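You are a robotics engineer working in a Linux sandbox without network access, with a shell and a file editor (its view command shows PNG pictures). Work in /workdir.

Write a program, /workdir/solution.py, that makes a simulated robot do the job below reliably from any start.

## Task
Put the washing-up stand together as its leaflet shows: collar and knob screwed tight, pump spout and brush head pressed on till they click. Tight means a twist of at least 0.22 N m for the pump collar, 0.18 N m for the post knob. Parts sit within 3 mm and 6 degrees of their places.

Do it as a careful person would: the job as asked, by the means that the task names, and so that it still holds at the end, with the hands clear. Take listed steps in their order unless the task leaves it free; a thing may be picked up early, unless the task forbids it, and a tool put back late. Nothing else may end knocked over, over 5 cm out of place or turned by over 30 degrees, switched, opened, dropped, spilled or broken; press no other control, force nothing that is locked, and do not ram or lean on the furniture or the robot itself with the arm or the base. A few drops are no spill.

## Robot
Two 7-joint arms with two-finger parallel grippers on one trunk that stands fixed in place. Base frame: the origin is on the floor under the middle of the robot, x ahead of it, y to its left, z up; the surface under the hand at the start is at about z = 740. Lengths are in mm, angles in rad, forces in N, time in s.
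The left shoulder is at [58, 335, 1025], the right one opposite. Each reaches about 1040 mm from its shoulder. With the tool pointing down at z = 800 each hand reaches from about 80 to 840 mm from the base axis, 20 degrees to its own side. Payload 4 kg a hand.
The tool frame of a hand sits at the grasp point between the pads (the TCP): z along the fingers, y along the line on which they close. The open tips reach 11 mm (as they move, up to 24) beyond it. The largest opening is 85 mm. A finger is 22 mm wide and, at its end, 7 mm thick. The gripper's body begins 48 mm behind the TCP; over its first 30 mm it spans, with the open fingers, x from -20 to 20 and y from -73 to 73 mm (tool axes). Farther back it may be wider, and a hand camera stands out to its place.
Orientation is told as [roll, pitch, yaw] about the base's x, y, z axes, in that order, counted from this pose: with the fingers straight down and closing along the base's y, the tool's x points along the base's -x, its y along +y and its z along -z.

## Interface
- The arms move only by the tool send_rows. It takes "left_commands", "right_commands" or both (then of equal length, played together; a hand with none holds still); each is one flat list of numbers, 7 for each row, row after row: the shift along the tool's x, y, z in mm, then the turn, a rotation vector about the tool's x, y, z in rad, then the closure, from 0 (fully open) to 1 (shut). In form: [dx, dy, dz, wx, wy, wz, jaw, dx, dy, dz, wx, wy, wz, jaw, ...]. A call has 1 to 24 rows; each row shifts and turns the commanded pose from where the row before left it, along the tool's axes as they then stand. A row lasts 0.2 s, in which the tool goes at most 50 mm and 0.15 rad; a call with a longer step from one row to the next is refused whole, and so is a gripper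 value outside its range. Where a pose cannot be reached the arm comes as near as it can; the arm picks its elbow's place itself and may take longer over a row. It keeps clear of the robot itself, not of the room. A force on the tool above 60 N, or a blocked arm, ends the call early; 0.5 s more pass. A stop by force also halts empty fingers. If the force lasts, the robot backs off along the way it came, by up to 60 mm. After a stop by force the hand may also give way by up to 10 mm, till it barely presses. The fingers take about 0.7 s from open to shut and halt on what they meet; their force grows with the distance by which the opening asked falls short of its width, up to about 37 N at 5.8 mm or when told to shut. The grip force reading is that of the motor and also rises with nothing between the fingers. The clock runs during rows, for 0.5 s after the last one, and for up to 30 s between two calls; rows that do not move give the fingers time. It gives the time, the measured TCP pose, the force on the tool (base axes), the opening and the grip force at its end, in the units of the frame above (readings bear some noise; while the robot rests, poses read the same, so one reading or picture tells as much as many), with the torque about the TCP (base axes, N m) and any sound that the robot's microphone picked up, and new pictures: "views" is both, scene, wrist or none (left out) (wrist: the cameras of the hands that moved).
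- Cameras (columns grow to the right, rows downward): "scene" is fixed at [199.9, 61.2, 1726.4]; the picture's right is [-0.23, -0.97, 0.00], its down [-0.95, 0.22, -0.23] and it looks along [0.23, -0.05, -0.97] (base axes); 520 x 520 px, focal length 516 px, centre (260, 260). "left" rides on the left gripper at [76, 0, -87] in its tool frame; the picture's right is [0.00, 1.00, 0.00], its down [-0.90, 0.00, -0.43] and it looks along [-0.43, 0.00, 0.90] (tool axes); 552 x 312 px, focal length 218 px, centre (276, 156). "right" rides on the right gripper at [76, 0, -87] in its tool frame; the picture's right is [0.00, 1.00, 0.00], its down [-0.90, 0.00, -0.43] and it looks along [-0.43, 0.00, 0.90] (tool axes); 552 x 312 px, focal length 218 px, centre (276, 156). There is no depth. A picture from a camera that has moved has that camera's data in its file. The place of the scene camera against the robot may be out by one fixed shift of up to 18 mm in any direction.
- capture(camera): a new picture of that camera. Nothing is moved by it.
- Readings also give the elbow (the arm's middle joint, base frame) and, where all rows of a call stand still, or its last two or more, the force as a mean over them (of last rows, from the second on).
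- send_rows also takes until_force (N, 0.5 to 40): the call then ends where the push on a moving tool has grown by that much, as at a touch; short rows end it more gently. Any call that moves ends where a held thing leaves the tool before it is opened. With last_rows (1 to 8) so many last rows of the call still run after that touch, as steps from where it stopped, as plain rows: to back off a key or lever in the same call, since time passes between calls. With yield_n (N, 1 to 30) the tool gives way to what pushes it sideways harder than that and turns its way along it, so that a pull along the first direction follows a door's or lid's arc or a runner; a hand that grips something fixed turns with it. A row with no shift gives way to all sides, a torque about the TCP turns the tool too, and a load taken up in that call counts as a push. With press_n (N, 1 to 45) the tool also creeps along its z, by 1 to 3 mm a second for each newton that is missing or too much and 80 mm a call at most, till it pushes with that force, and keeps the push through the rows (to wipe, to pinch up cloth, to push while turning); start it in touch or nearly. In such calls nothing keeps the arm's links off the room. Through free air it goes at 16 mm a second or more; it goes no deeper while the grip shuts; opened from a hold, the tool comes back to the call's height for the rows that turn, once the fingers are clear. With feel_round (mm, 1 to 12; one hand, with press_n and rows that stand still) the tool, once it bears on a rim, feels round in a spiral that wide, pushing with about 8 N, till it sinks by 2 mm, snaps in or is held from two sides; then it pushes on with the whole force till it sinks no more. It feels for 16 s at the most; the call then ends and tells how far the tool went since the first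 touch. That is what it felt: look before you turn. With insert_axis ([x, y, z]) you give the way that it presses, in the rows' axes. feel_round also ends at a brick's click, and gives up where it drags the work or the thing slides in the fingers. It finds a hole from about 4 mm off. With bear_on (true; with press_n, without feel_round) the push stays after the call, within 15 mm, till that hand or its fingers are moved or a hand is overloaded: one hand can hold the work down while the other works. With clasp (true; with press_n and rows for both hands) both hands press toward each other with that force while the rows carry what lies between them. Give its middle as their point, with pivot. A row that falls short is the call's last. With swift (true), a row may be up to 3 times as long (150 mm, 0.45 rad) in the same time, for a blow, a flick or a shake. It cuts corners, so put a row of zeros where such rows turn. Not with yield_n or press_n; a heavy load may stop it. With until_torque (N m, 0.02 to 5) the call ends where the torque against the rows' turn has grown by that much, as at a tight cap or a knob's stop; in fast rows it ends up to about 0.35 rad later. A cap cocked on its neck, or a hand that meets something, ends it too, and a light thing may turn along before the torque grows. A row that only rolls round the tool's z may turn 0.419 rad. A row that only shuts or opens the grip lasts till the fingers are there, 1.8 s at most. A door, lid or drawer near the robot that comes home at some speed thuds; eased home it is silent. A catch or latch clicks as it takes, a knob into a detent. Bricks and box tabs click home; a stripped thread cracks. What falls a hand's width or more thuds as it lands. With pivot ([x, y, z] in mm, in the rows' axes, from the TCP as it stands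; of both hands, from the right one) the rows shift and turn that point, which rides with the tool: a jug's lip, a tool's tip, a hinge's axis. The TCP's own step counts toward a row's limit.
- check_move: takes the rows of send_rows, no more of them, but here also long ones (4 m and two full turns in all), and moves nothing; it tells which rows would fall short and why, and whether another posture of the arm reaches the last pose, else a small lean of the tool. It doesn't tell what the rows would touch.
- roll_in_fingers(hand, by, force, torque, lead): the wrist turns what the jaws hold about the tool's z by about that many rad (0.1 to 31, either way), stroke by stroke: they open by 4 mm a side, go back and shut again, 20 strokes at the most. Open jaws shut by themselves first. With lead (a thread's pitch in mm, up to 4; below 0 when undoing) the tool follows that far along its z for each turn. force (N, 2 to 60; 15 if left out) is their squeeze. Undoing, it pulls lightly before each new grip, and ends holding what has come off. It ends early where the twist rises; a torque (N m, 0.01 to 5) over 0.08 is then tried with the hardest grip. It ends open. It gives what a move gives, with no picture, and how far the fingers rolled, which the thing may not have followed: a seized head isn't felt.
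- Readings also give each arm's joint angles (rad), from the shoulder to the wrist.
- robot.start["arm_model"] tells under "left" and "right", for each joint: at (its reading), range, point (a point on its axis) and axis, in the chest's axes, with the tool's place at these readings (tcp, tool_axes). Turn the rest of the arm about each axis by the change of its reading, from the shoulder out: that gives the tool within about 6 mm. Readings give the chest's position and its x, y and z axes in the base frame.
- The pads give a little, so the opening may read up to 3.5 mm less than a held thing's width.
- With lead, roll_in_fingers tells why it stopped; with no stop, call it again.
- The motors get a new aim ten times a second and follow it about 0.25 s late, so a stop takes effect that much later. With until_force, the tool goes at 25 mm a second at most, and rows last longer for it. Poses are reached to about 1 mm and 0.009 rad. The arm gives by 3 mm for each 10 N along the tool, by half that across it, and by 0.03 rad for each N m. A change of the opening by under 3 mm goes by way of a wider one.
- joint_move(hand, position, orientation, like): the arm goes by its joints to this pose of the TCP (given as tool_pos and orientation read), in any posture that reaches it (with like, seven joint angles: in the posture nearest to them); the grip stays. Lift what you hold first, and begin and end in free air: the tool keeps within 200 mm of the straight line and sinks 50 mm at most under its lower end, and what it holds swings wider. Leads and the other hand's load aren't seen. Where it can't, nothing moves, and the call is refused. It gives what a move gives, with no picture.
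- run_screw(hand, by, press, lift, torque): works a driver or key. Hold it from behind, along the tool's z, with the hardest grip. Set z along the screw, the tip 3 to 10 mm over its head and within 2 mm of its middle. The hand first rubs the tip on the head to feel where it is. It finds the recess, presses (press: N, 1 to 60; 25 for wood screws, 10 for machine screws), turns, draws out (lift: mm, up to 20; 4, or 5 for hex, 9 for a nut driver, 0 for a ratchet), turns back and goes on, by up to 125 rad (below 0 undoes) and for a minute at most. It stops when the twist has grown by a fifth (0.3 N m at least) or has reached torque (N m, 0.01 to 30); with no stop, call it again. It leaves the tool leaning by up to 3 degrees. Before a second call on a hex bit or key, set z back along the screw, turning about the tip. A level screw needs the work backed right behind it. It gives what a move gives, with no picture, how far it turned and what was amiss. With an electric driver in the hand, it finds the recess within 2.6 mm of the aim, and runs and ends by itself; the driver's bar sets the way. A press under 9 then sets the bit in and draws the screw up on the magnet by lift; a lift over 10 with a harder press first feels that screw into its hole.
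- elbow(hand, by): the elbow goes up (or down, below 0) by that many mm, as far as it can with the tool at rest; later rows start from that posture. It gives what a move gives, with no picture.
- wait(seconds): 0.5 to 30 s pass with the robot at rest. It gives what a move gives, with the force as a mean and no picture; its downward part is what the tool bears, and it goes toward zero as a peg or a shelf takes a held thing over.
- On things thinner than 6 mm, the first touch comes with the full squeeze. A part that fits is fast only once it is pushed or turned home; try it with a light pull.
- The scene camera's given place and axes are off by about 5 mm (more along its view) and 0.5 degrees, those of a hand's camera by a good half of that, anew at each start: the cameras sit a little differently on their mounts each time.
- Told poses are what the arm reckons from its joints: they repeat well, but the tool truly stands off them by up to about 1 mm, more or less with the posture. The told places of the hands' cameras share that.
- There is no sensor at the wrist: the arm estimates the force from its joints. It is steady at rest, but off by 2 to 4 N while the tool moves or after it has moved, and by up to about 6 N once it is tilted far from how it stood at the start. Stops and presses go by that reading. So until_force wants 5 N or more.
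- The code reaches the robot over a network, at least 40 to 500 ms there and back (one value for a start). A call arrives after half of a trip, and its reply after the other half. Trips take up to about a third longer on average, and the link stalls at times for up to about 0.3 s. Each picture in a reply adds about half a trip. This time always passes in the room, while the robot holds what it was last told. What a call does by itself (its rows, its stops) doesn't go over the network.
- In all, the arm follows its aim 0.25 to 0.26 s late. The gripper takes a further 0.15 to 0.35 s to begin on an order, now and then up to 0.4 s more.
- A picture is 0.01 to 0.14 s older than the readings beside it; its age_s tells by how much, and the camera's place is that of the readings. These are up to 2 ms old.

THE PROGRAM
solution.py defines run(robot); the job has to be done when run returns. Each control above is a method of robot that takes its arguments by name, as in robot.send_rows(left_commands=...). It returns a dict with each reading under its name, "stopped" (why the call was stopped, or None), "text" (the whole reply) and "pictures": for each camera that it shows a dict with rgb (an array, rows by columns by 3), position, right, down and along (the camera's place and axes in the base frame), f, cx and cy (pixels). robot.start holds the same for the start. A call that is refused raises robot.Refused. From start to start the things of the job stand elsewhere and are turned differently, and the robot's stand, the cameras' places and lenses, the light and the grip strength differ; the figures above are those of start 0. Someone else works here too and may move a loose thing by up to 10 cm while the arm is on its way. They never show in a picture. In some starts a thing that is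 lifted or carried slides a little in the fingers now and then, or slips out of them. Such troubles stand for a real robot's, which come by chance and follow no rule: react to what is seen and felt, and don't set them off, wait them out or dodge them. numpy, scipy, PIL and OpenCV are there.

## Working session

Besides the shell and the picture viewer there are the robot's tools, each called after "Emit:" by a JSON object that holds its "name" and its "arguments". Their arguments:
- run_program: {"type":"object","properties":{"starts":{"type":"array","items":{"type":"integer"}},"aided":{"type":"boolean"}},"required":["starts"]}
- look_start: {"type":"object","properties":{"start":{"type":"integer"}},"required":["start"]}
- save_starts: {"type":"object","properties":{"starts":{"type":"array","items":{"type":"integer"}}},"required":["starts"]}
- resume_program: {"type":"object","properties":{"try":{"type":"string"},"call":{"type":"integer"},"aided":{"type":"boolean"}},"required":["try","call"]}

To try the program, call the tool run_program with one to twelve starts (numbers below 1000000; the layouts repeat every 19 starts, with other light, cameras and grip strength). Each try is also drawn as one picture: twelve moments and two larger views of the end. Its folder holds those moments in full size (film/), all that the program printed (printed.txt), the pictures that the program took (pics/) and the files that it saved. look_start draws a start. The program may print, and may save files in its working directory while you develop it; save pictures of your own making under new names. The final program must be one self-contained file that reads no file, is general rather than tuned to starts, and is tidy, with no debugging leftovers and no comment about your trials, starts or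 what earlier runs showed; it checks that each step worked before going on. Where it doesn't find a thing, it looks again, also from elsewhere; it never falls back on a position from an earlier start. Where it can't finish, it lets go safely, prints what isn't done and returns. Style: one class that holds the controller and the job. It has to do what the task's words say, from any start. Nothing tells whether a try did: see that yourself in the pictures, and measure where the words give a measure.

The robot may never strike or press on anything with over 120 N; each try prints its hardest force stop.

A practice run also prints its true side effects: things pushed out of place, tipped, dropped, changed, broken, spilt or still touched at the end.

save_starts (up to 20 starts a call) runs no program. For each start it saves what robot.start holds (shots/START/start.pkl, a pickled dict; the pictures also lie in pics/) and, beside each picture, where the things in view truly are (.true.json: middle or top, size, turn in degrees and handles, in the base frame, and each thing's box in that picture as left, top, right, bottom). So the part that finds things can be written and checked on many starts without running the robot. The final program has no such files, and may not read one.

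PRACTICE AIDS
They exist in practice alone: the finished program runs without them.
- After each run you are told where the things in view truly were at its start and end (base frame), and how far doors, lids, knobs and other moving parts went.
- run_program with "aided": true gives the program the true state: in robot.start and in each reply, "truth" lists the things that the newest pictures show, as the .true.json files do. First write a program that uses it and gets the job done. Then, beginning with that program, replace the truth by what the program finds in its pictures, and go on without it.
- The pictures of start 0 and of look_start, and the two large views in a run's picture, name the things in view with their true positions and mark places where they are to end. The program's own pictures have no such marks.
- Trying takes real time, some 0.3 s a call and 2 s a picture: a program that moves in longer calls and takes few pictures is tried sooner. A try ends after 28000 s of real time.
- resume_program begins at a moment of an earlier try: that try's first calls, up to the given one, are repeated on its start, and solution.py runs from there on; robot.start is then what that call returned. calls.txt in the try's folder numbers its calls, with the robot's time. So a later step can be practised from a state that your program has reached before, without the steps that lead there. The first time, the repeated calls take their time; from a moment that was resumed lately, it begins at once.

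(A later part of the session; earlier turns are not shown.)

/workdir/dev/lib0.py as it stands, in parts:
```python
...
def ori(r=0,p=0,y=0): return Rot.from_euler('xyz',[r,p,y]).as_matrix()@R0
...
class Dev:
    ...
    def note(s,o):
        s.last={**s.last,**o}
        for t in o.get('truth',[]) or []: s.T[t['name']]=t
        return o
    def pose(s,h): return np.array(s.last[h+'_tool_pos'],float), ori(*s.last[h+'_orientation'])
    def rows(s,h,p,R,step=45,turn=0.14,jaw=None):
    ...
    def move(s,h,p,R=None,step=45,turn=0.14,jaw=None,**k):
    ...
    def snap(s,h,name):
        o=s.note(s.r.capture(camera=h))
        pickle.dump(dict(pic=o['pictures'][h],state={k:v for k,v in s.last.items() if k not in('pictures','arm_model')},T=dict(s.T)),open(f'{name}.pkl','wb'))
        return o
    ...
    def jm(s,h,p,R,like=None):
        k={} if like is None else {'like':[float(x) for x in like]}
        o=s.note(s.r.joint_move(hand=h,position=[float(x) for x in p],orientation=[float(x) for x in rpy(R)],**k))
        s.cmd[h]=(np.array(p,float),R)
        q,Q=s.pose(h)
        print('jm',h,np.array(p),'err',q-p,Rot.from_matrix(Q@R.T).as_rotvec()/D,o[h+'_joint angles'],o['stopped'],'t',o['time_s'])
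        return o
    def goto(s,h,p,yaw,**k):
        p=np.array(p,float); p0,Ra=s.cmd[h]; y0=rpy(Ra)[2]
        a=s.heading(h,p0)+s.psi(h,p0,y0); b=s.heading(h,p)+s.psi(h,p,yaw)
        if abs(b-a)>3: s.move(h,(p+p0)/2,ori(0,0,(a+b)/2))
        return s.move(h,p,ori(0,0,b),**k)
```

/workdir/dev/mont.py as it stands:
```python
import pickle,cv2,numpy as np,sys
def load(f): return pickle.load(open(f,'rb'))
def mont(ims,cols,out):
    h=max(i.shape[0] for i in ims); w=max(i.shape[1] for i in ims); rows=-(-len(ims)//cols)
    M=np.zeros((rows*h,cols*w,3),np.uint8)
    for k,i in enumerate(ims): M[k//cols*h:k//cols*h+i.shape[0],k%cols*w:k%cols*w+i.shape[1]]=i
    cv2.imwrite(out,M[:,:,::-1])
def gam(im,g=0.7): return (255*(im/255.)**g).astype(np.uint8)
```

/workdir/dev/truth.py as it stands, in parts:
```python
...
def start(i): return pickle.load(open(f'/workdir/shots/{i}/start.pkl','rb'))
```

Emit:
{"name": "run_program", "arguments": {"starts": [9], "aided": true}}

```text
start 9: the program ran to its end; ended at 179 s after 109 calls; force stops 0; side effects: wu post is still touched; picture: runs/007_start9/film.png
truly, at the start (base frame, mm): stand base middle [467.0, 109.0, 753.0], turned -89.0 degrees; soap flask middle [322.0, 260.0, 787.0], turned -107.0 degrees; pump insert middle [493.0, -85.0, 798.0], turned -89.0 degrees; sponge grid middle [623.0, 117.0, 748.0], turned -150.0 degrees; brush pot middle [334.0, -113.0, 761.0], turned 73.0 degrees; brush handle middle [286.0, -193.0, 801.0], turned 20.0 degrees; square post middle [495.0, -141.0, 867.0], turned -89.0 degrees; cloth bar middle [370.0, 35.0, 753.0], turned -90.0 degrees; pump collar middle [532.0, 319.0, 748.0], turned -131.0 degrees; pump spout middle [329.0, 142.0, 752.0],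 turned -4.0 degrees; brush head middle [373.0, -188.0, 758.0], turned 17.0 degrees; post knob middle [295.0, 21.0, 749.0], turned 43.0 degrees; packing block middle [494.0, -113.0, 775.0], turned -89.0 degrees; link piece middle [595.0, -245.0, 747.0], turned -90.0 degrees
truly, at the end (base frame, mm): stand base middle [467.0, 109.0, 753.0], turned -89.0 degrees; soap flask middle [322.0, 260.0, 787.0], turned -107.0 degrees; pump insert middle [490.0, -85.0, 798.0], turned -87.0 degrees; sponge grid middle [623.0, 117.0, 748.0], turned -150.0 degrees; brush pot middle [334.0, -113.0, 761.0], turned 73.0 degrees; brush handle middle [286.0, -193.0, 801.0], turned 20.0 degrees; square post middle [479.0, 58.0, 1144.0], turned 90.0 degrees; cloth bar middle [370.0, 35.0, 753.0], turned -90.0 degrees; pump collar middle [532.0, 319.0, 748.0], turned -131.0 degrees; pump spout middle [329.0, 142.0, 752.0], turned -4.0 degrees; brush head middle [372.0, -187.0, 758.0], turned 17.0 degrees; post knob middle [295.0, 21.0, 749.0], turned 43.0 degrees; packing block middle [492.0, -112.0, 775.0], turned -88.0 degrees; stand leaflet middle [801.0, 44.0, 873.0], turned -85.0 degrees; link piece middle [595.0, -245.0, 747.0], turned -90.0 degrees
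e left [ 480.   60. 1060.] err [-0.8 -0.9  0.8] [0.29 0.29 0.18] F [-0.2, 0.3, 0.8] t 129.7
move left [ 480.   60. 1060.] err [-0.4 -1.6  0.5] [0.57 0.   0.41] F [-1.1, -0.8, -1.4] t 130.9
move right [ 441.5 -103.  1100. ] err [ 0.4 -0.1 -0.4] [ 0.01 -0.   -0.09] F [1.6, -4.4, 0.7] t 133.7
move right [426.5  57.  998. ] err [ 0.4  0.  -0.9] [ 0.18 -0.   -0.02] F [1.8, -4.7, 0.8] t 135.3
move right [ 425.25   62.   1035.  ] err [ 0.35  0.   -0.6 ] [-0.1   0.   -0.09] F [0.8, -4.4, -3.2] t 136.3
move right [419.  87. 904.] err [-0.5 -0.2 -1.3] [ 0.3  -0.   -0.09] F [2.8, -5.1, 1.0] t 137.7
move right [ 441.5  -53.  1060. ] err [ 0.3  0.6 -0.3] [ 0.01 -0.   -0.09] F [2.6, -3.5, -0.5] t 140.3
move right [ 441.5 -413.  1100. ] err [-0.8  0.  -1.3] [-0.27  0.   -0.21] F [2.5, -3.1, 0.1] t 142.7
move left [ 486.5  -12.5 1035. ] err [-0.3 -0.5 -0.9] [0.74 0.29 0.28] F [0.8, 0.5, -0.8] t 145.8
move left [ 493.  -85. 1010.] err [-0.1  0.  -1.9] [0.51 0.41 0.25] F [1.7, 0.7, -0.3] t 148.8
move left [ 493.  -85. 1010.] err [ 0.  -0.3 -1.2] [ 0.57  0.28 -0.02] F [-0.1, 0.7, -0.3] t 150.0
move left [493. -85. 932.] err [-0.1  0.8 -1.6] [ 0.57  0.23 -0.  ] F [0.1, -0.1, -0.8] t 151.2
move left [493. -85. 852.] err [-0.4  0.6  0.6] [ 0.69  0.28 -0.02] F [-0.6, 1.1, 5.7] t 155.1
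grip 0.5764705882352941 35.5 0.0
move left [ 493.  -85. 1010.] err [ 0.2 -0.5 -1.6] [0.69 0.29 0.5 ] F [0.0, 0.4, 2.5] t 157.7
move left [ 495. -141. 1010.] err [ 0.5  0.3 -2.2] [0.39 0.41 0.19] F [0.9, -0.4, -0.8] t 159.5
move left [ 495. -141.  989.] err [-0.2  0.2 -1.8] [0.39 0.41 0.14] F [-0.3, -0.9, 0.1] t 160.4
move left [ 495. -141.  925.] err [-0.2  0.2 -2.1] [0.39 0.41 0.19] F [-0.4, 0.1, 1.2] t 162.2
grip 1 16.0 25.9
move left [ 495. -141. 1010.] err [ 0.   0.5 -2.7] [0.51 0.53 0.19] F [0.7, -0.8, -0.3] t 165.1
move left [ 487.5  -40.5 1035. ] err [-0.6 -1.1 -0.8] [0.52 0.06 0.22] F [0.7, -0.7, 0.8] t 168.3
move left [ 480.   60. 1060.] err [-1.1 -0.6 -0.1] [0.4  0.52 0.47] F [-0.3, -0.5, -0.3] t 171.3
move right [ 441.5 -103.  1100. ] err [-0.5  0.4 -1.2] [0.07 0.   0.09] F [2.3, -4.7, 0.3] t 173.3
move right [426.5  57.  994. ] err [-0.1  0.4 -1.6] [0.18 0.   0.02] F [1.9, -4.5, 0.5] t 174.9
move right [ 425.25   62.   1035.  ] err [-0.35  0.6  -1.  ] [ 0.01 -0.   -0.09] F [2.3, -4.5, -1.6] t 176.1
move left [ 480.   60. 1200.] err [ 0.  -1.8  0.2] [0.29 0.11 0.01] F [0.2, 0.0, -0.3] t 177.7
move right [419.  87. 997.] err [-0.2  0.9 -1.8] [ 0.13 -0.   -0.09] F [2.8, -5.5, 1.4] t 178.9
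```

```bash
cd /workdir/runs/007_start9; grep -E "probe|grip 1" printed.txt | cut -c1-150 | head -24; python3 -c "
import sys; sys.path.insert(0,'/workdir/dev')
from mont import *
ims=[]
for k in ['pot_d','head_d','head_e','insert_d','insert_f','insert_c','post_f','post_e','post_c']:
    ims.append(gam(load(f'{k}.pkl')['pic']['rgb']))
mont(ims,3,'/tmp/a.png')
"
```

```text
probe 70 [494.4, -71.3, 849.7] [-0.3, 1.6, 0.7] [-0.51, -0.15, 0.0]
probe 62 [494.7, -79.2, 849.5] [0.9, -0.2, 0.7] [-0.12, 0.17, 0.03]
probe 56 [495.6, -86.4, 867.8] [-0.1, 0.1, 1.0] [-0.3, 0.18, -0.04]
probe 50 [494.6, -90.5, 881.1] [-2.0, 0.3, 2.2] [-0.3, -0.07, 0.11]
probe 44 [494.7, -97.0, 881.2] [-0.7, 1.0, 2.9] [-0.14, -0.03, 0.06]
grip 1 45.6 26.2
grip 1 42.0 25.9
grip 1 15.1 26.6
grip 1 16.0 25.9
```

View /tmp/a.png

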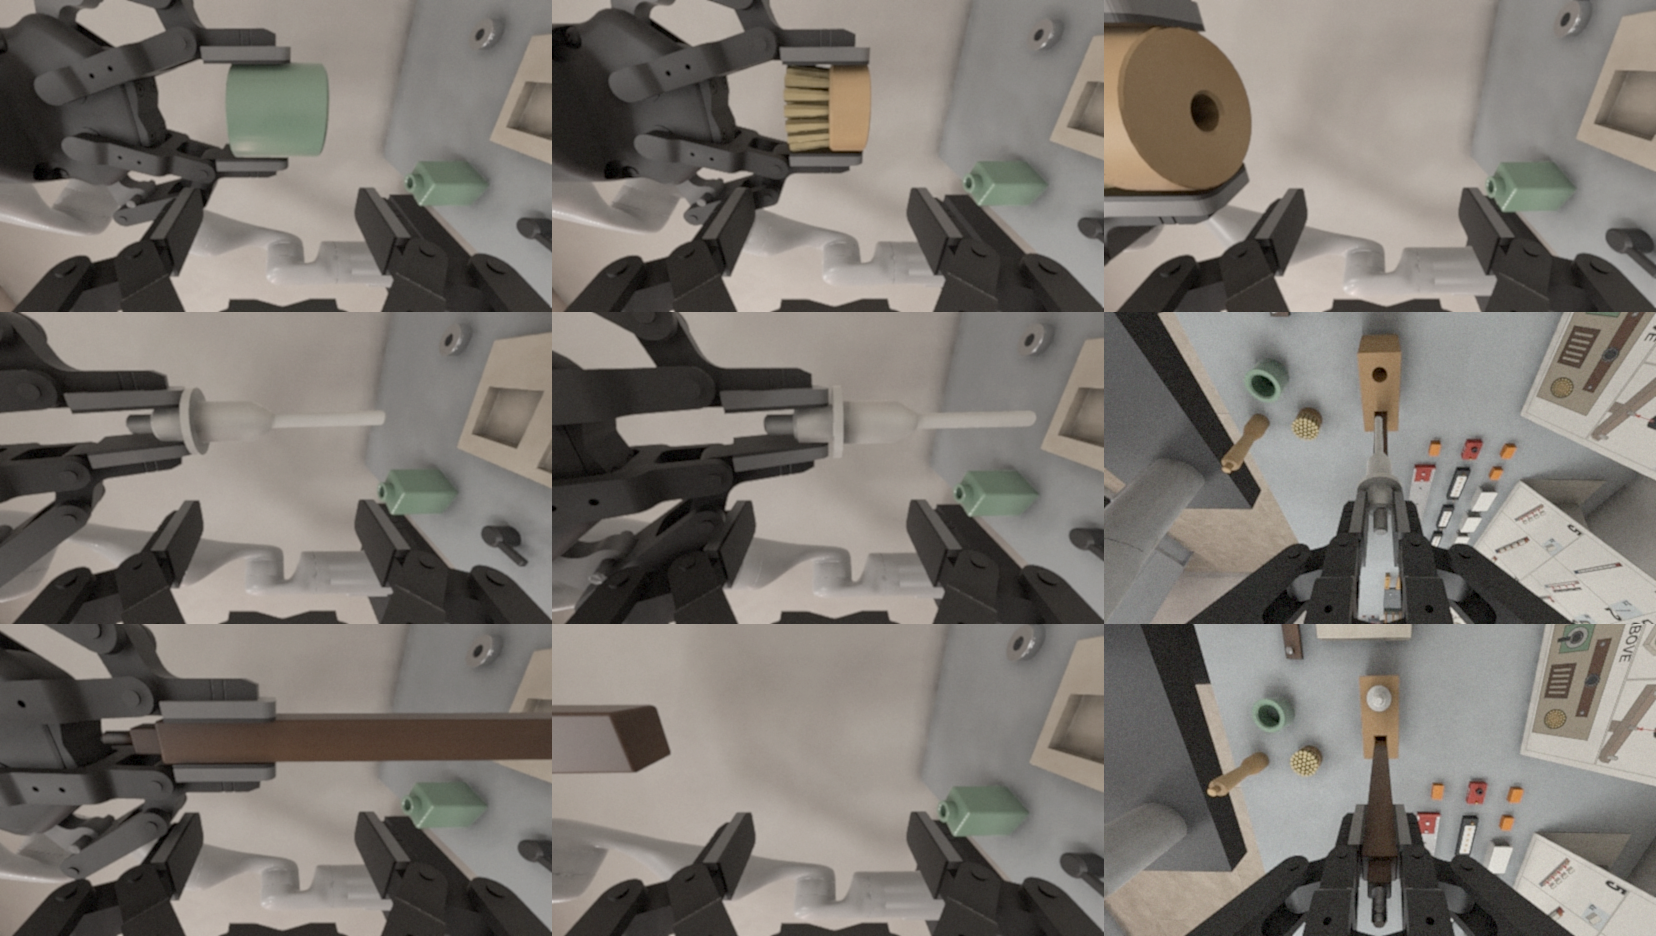

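```bash
cd /workdir
cat > dev/rect.py <<'E'
import sys; sys.path.insert(0,'/workdir/dev')
from mont import *
def side(f,holder,zoff,hr,wr,sc=6):
    d=load(f); p=d['pic']; o=np.array(d['state'][holder+'_tool_pos'])-[0,0,zoff]
    n=o-p['position']; n[2]=0; n/=np.linalg.norm(n); u=np.array([-n[1],n[0],0])
    H=np.arange(hr[0]*sc,hr[1]*sc)/sc; W=np.arange(-wr*sc,wr*sc)/sc
    P=o+H[None,:,None]*np.array([0,0,1])+W[:,None,None]*u-p['position']
    z=P@p['along']; X=p['cx']-.5+p['f']*(P@p['right'])/z; Y=p['cy']-.5+p['f']*(P@p['down'])/z
    im=gam(cv2.remap(p['rgb'],X.astype('f'),Y.astype('f'),cv2.INTER_CUBIC),0.55)
    for h in range(hr[0],hr[1]):
        x=(h-hr[0])*sc
        if h%5==0:
            for w in range(-wr,wr):
                if w%5==0: cv2.circle(im,(x,(w+wr)*sc),1,(255,0,0) if h%10==0 and w%10==0 else (0,0,255),-1)
        if h%10==0: cv2.putText(im,str(h),(x-8,12),0,0.45,(255,255,0),1)
    return im
R='/workdir/runs/'
a=[side(R+'007_start9/insert_f.pkl','left',852-744,(-10,125),20),side(R+'006_start9/handle_d.pkl','right',95,(-10,125),20),
side(R+'007_start9/post_f.pkl','left',155,(135,205),15,11),side(R+'006_start9/handle_f.pkl','right',95,(-10,125),20),
side(R+'004_start9/flask_d.pkl','left',65,(-10,125),30),np.hstack([side(R+'007_start9/head_d.pkl','left',22,(-5,45),30),side(R+'004_start9/spout_d.pkl','left',24,(-5,35),30),side(R+'004_start9/knob_d.pkl','left',23,(-5,35),30)])]
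mont(a,2,'/tmp/a.png')
E
python3 dev/rect.py
```

```text
(no output)
```

View /tmp/a.png

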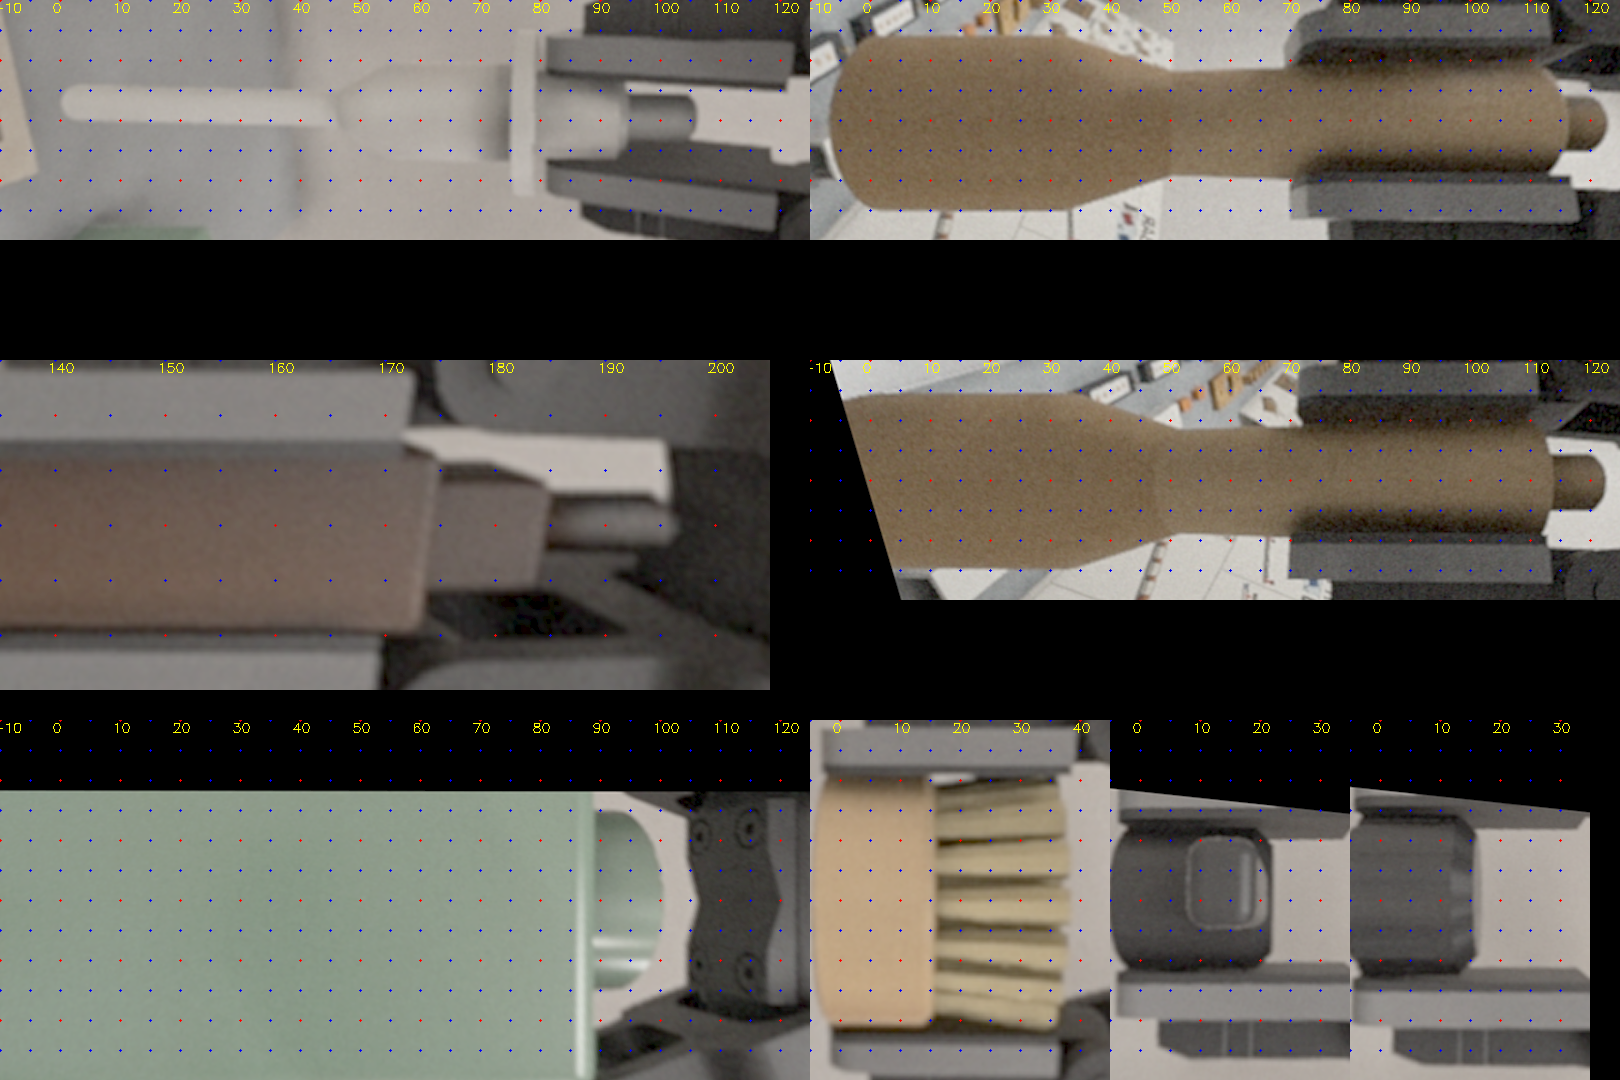

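```bash
cd /workdir; cat > /tmp/t.py <<'E'
import sys,glob; sys.path.insert(0,'/workdir/dev')
from mont import *; from lib0 import *; from truth import *
def rel(s,p,h):
    R=ori(*s[h+'_orientation']); C=np.column_stack([p['right'],p['down'],p['along']])
    return np.r_[R.T@(p['position']-s[h+'_tool_pos']),Rot.from_matrix(R.T@C).as_euler('zyx')/D]
for h in('left','right'):
    A=np.array([rel(start(i),start(i)['pictures'][h],h) for i in range(19)]); print(h,A.mean(0),A.std(0))
A=[]
for f in sorted(glob.glob('runs/004*/*_[abc].pkl')):
    d=load(f); k=f.split('/')[-1].split('_')[0]
    if k in ['flask','collar','spout','grid','knob','bar']: A.append(rel(d['state'],d['pic'],'left'))
A=np.array(A); print(A.mean(0),A.std(0))
ims=[]
for k in (2,7):
    d=load(f'runs/005_start9/base{k}.pkl'); p=d['pic']; sc=6
    R=Rot.from_euler('z',-89*D).as_matrix()
    X,Y=np.meshgrid(np.arange(-130*sc,130*sc)/sc,np.arange(65*sc,-65*sc,-1)/sc)
    P=np.stack([X,Y,0*X],-1)@R.T+[465,79,766]-p['position']
    z=P@p['along']; U=p['cx']-.5+p['f']*(P@p['right'])/z; V=p['cy']-.5+p['f']*(P@p['down'])/z
    im=gam(cv2.remap(p['rgb'],U.astype('f'),V.astype('f'),cv2.INTER_CUBIC),0.8)
    for x in range(-130,130,10):
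        for y in range(-60,65,10): cv2.circle(im,((x+130)*sc,(65-y)*sc),2 if x%50==0 and y%50==0 else 1,(255,0,0),-1)
    ims.append(im)
mont(ims[:1],1,'/tmp/a.png')
E
python3 /tmp/t.py
```

```text
left [ 76.24  -0.03 -87.    89.99 -25.48   0.01] [0.41 0.46 0.13 0.07 0.04 0.07]
right [ 76.29  -0.04 -86.31  89.99 -25.48  -0.  ] [0.39 0.29 0.2  0.06 0.05 0.06]
[ 76.23  -0.36 -86.98  89.96 -25.46   0.02] [0.49 0.26 0.29 0.05 0.06 0.05]
```

View /tmp/a.png

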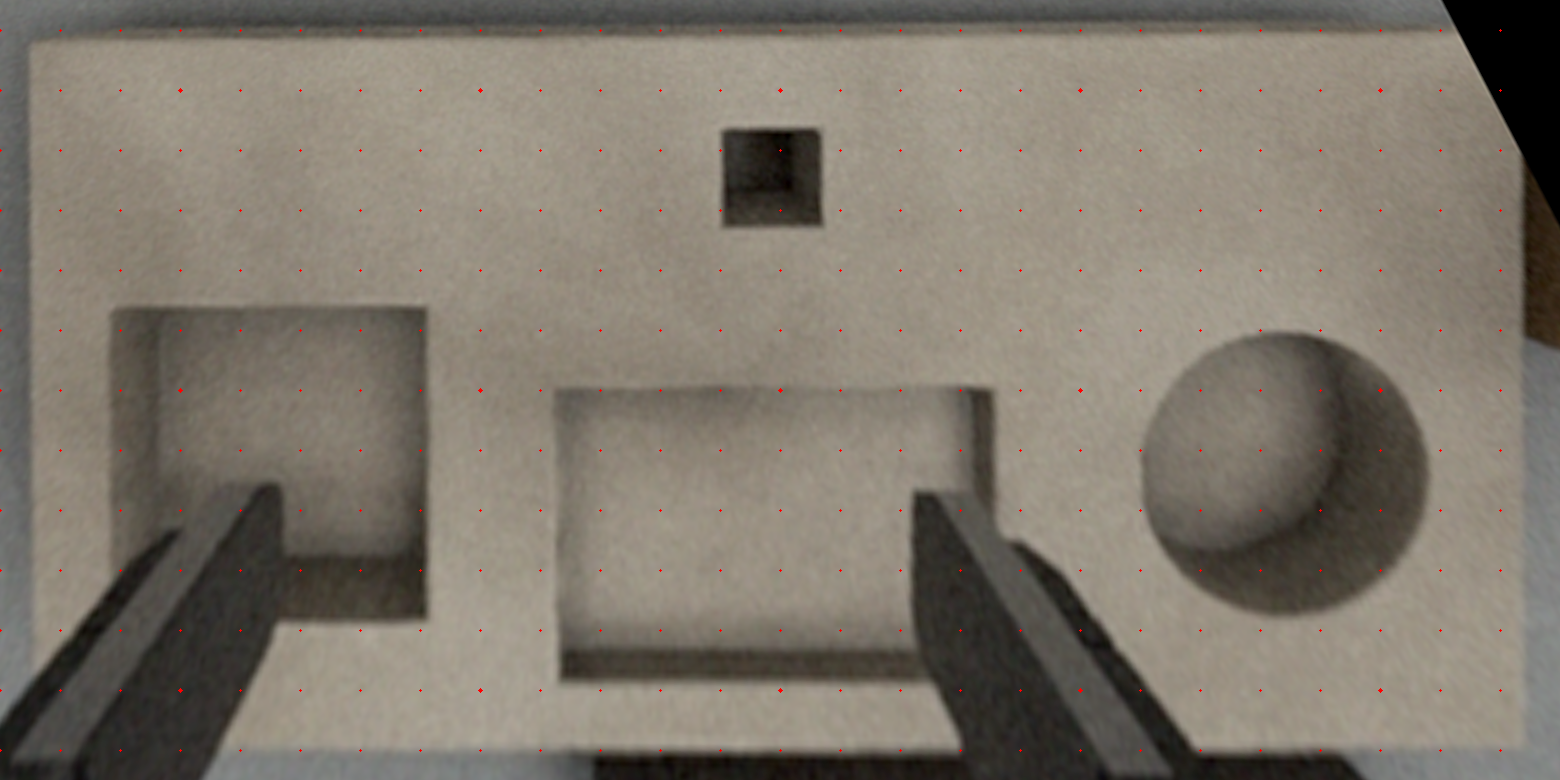

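```bash
cd /workdir; cat dev/lib0.py - > solution.py <<'E'
def run(robot):
    d=Dev(robot); rng=np.random.default_rng(0)
    d.move('right',[400,-400,1100])
    d.goto('left',[500,150,1000],40*D)
    b=np.array(d.T['stand base']['centre'])
    k=0
    for i in range(14):
        d.goto('left',[b[0]+20,b[1]+40,830]+rng.uniform(-6,6,3),60*D); d.snap('left',f's{k:02d}'); k+=1
    d.r.wait(seconds=2); d.note(d.r.wait(seconds=1)); d.snap('left',f's{k:02d}'); k+=1
    d.note(d.r.wait(seconds=1)); d.snap('left',f's{k:02d}'); k+=1
    for yw in (0,60,120,180,240,300):
        for off,z in((0,830),(70,860)):
            d.goto('left',[b[0]+off*np.cos(yw*D),b[1]+30+off*np.sin(yw*D),z],yw*D); d.snap('left',f's{k:02d}'); k+=1
E
```

```text
(no output)
```

Emit:
{"name": "run_program", "arguments": {"starts": [10], "aided": true}}

```text
start 10: the program ran to its end; ended at 45 s after 59 calls; force stops 0; side effects: none; picture: runs/008_start10/film.png
truly, at the start (base frame, mm): stand base middle [450.0, 55.0, 753.0], turned -88.0 degrees; soap flask middle [246.0, 15.0, 787.0], turned 78.0 degrees; pump insert middle [466.0, -195.0, 798.0], turned -95.0 degrees; sponge grid middle [257.0, 146.0, 748.0], turned -88.0 degrees; brush pot middle [331.0, 76.0, 761.0], turned 141.0 degrees; brush handle middle [295.0, -250.0, 801.0], turned 25.0 degrees; square post middle [462.0, -251.0, 867.0], turned -95.0 degrees; cloth bar middle [316.0, -135.0, 753.0], turned 13.0 degrees; pump collar middle [591.0, 299.0, 748.0], turned -70.0 degrees; pump spout middle [433.0, 269.0, 752.0], turned -144.0 degrees; brush head middle [430.0, -324.0, 758.0], turned 107.0 degrees; post knob middle [401.0, 343.0, 749.0], turned -63.0 degrees; packing block middle [464.0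, -223.0, 775.0], turned -95.0 degrees; stand leaflet middle [701.0, -29.0, 873.0], turned -85.0 degrees; link piece middle [545.0, -295.0, 747.0], turned -90.0 degrees; power block middle [615.0, -297.0, 751.0], turned -90.0 degrees
truly, at the end (base frame, mm): stand base middle [450.0, 55.0, 753.0], turned -88.0 degrees; soap flask middle [246.0, 15.0, 787.0], turned 78.0 degrees; pump insert middle [466.0, -195.0, 798.0], turned -95.0 degrees; brush pot middle [331.0, 76.0, 761.0], turned 141.0 degrees; brush handle middle [295.0, -250.0, 801.0], turned 25.0 degrees; square post middle [462.0, -251.0, 867.0], turned -95.0 degrees; cloth bar middle [316.0, -135.0, 753.0], turned 13.0 degrees; pump collar middle [591.0, 299.0, 748.0], turned -70.0 degrees; pump spout middle [433.0, 269.0, 752.0], turned -144.0 degrees; brush head middle [430.0, -324.0, 758.0], turned 107.0 degrees; post knob middle [401.0, 343.0, 749.0], turned -63.0 degrees; stand leaflet middle [701.0, -29.0, 873.0], turned -85.0 degrees; packing block middle [464.0, -223.0, 775.0], turned -95.0 degrees; link piece middle [545.0, -295.0, 747.0], turned -90.0 degrees; power block middle [615.0, -297.0, 751.0], turned -90.0 degrees; link piece middle [685.0, -300.0, 747.0], turned -90.0 degrees
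t 5.8
move left [464.2   98.76 834.95] err [-0.4  -0.46 -0.75] [-0.14 -0.25 -0.07] F [2.0, -0.8, 0.2] t 6.7
move left [471.28  97.75 830.52] err [ 0.22 -0.15  0.08] [-0.21 -0.14 -0.01] F [0.3, 0.0, 0.8] t 7.6
move left [475.22  98.79 824.03] err [-0.22 -0.39  0.17] [-0.21 -0.14 -0.01] F [0.9, -0.8, 0.3] t 8.6
move left [474.29  89.4  832.76] err [-0.19 -0.3  -0.06] [-0.14 -0.25 -0.01] F [1.4, -0.7, -0.5] t 9.5
move left [466.11  99.36 830.5 ] err [-0.01 -0.46  0.3 ] [-0.24 -0.19 -0.01] F [0.9, 0.5, -0.2] t 10.4
move left [467.6   94.07 824.34] err [ 0.4   0.23 -0.54] [-0.11 -0.2  -0.01] F [0.7, -1.7, -0.4] t 11.4
move left [465.49  97.05 831.77] err [ 0.51 -0.15  0.13] [-0.24 -0.19 -0.01] F [1.0, -0.9, -0.9] t 12.3
move left [471.38  93.6  835.97] err [-0.48 -0.2  -0.17] [-0.24 -0.19 -0.01] F [-0.6, -1.4, -0.3] t 13.2
move left [475.77  97.23 831.81] err [ 0.53 -0.03 -0.51] [-0.21 -0.14 -0.01] F [0.4, -2.1, 0.5] t 14.1
move left [472.26  93.67 825.62] err [ 0.54 -0.57  0.08] [-0.14 -0.25 -0.01] F [1.6, -1.7, 2.4] t 15.2
move left [472.66  95.3  827.72] err [-0.06  0.1  -0.22] [-0.24 -0.19 -0.01] F [0.1, 0.2, -0.7] t 16.1
move left [469.83  99.67 835.21] err [-0.03 -0.07 -0.11] [-0.24 -0.19 -0.01] F [1.4, -0.4, 0.7] t 17.0
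move left [468.29  95.86 827.86] err [ 0.01 -0.46 -0.16] [-0.14 -0.25 -0.01] F [1.0, -0.4, 1.8] t 17.9
move left [450.  85. 830.] err [-0.1 -0.3  0.4] [-0.11  0.   -0.11] F [1.0, -1.0, 1.3] t 26.2
move left [520.  85. 860.] err [0.4 0.  0.2] [-0.06  0.11  0.11] F [1.5, -0.8, 0.3] t 27.4
move left [450.  85. 830.] err [-0.6 -0.5  0. ] [-0.04  0.16 -0.01] F [1.5, -1.2, 1.0] t 29.8
move left [485.   145.62 860.  ] err [ 0.   -1.02  1.4 ] [-0.31  0.04 -0.18] F [1.0, -0.8, -0.7] t 30.9
move left [450.  85. 830.] err [ 0.1 -0.2  0. ] [-0.11  0.07  0.21] F [0.4, -0.2, -0.9] t 33.2
move left [415.   145.62 860.  ] err [-0.1   0.28  0.5 ] [-0.4  -0.1   0.03] F [0.2, 0.8, -1.5] t 34.3
move left [450.  85. 830.] err [ 0.4 -0.7  1.2] [-0.11  0.11 -0.09] F [0.1, -0.8, 0.1] t 36.6
move left [380.  85. 860.] err [ 0.  -0.4  1.2] [-0.23 -0.    0.03] F [2.0, 0.2, 1.1] t 37.8
move left [450.  85. 830.] err [ 0.6 -0.7  1.4] [-0.09  0.19  0.14] F [2.7, -0.5, 0.6] t 40.2
move left [415.    24.38 860.  ] err [ 0.5  -0.48  1.9 ] [-0.16 -0.04  0.02] F [1.2, -1.1, 0.6] t 41.4
move left [450.  85. 830.] err [0.2 0.5 1.9] [ 0.06 -0.1   0.13] F [0.7, -1.9, 0.9] t 43.7
move left [485.    24.38 860.  ] err [0.3  0.22 1.3 ] [ 0.26 -0.11 -0.1 ] F [0.8, 1.1, 0.5] t 44.8
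```

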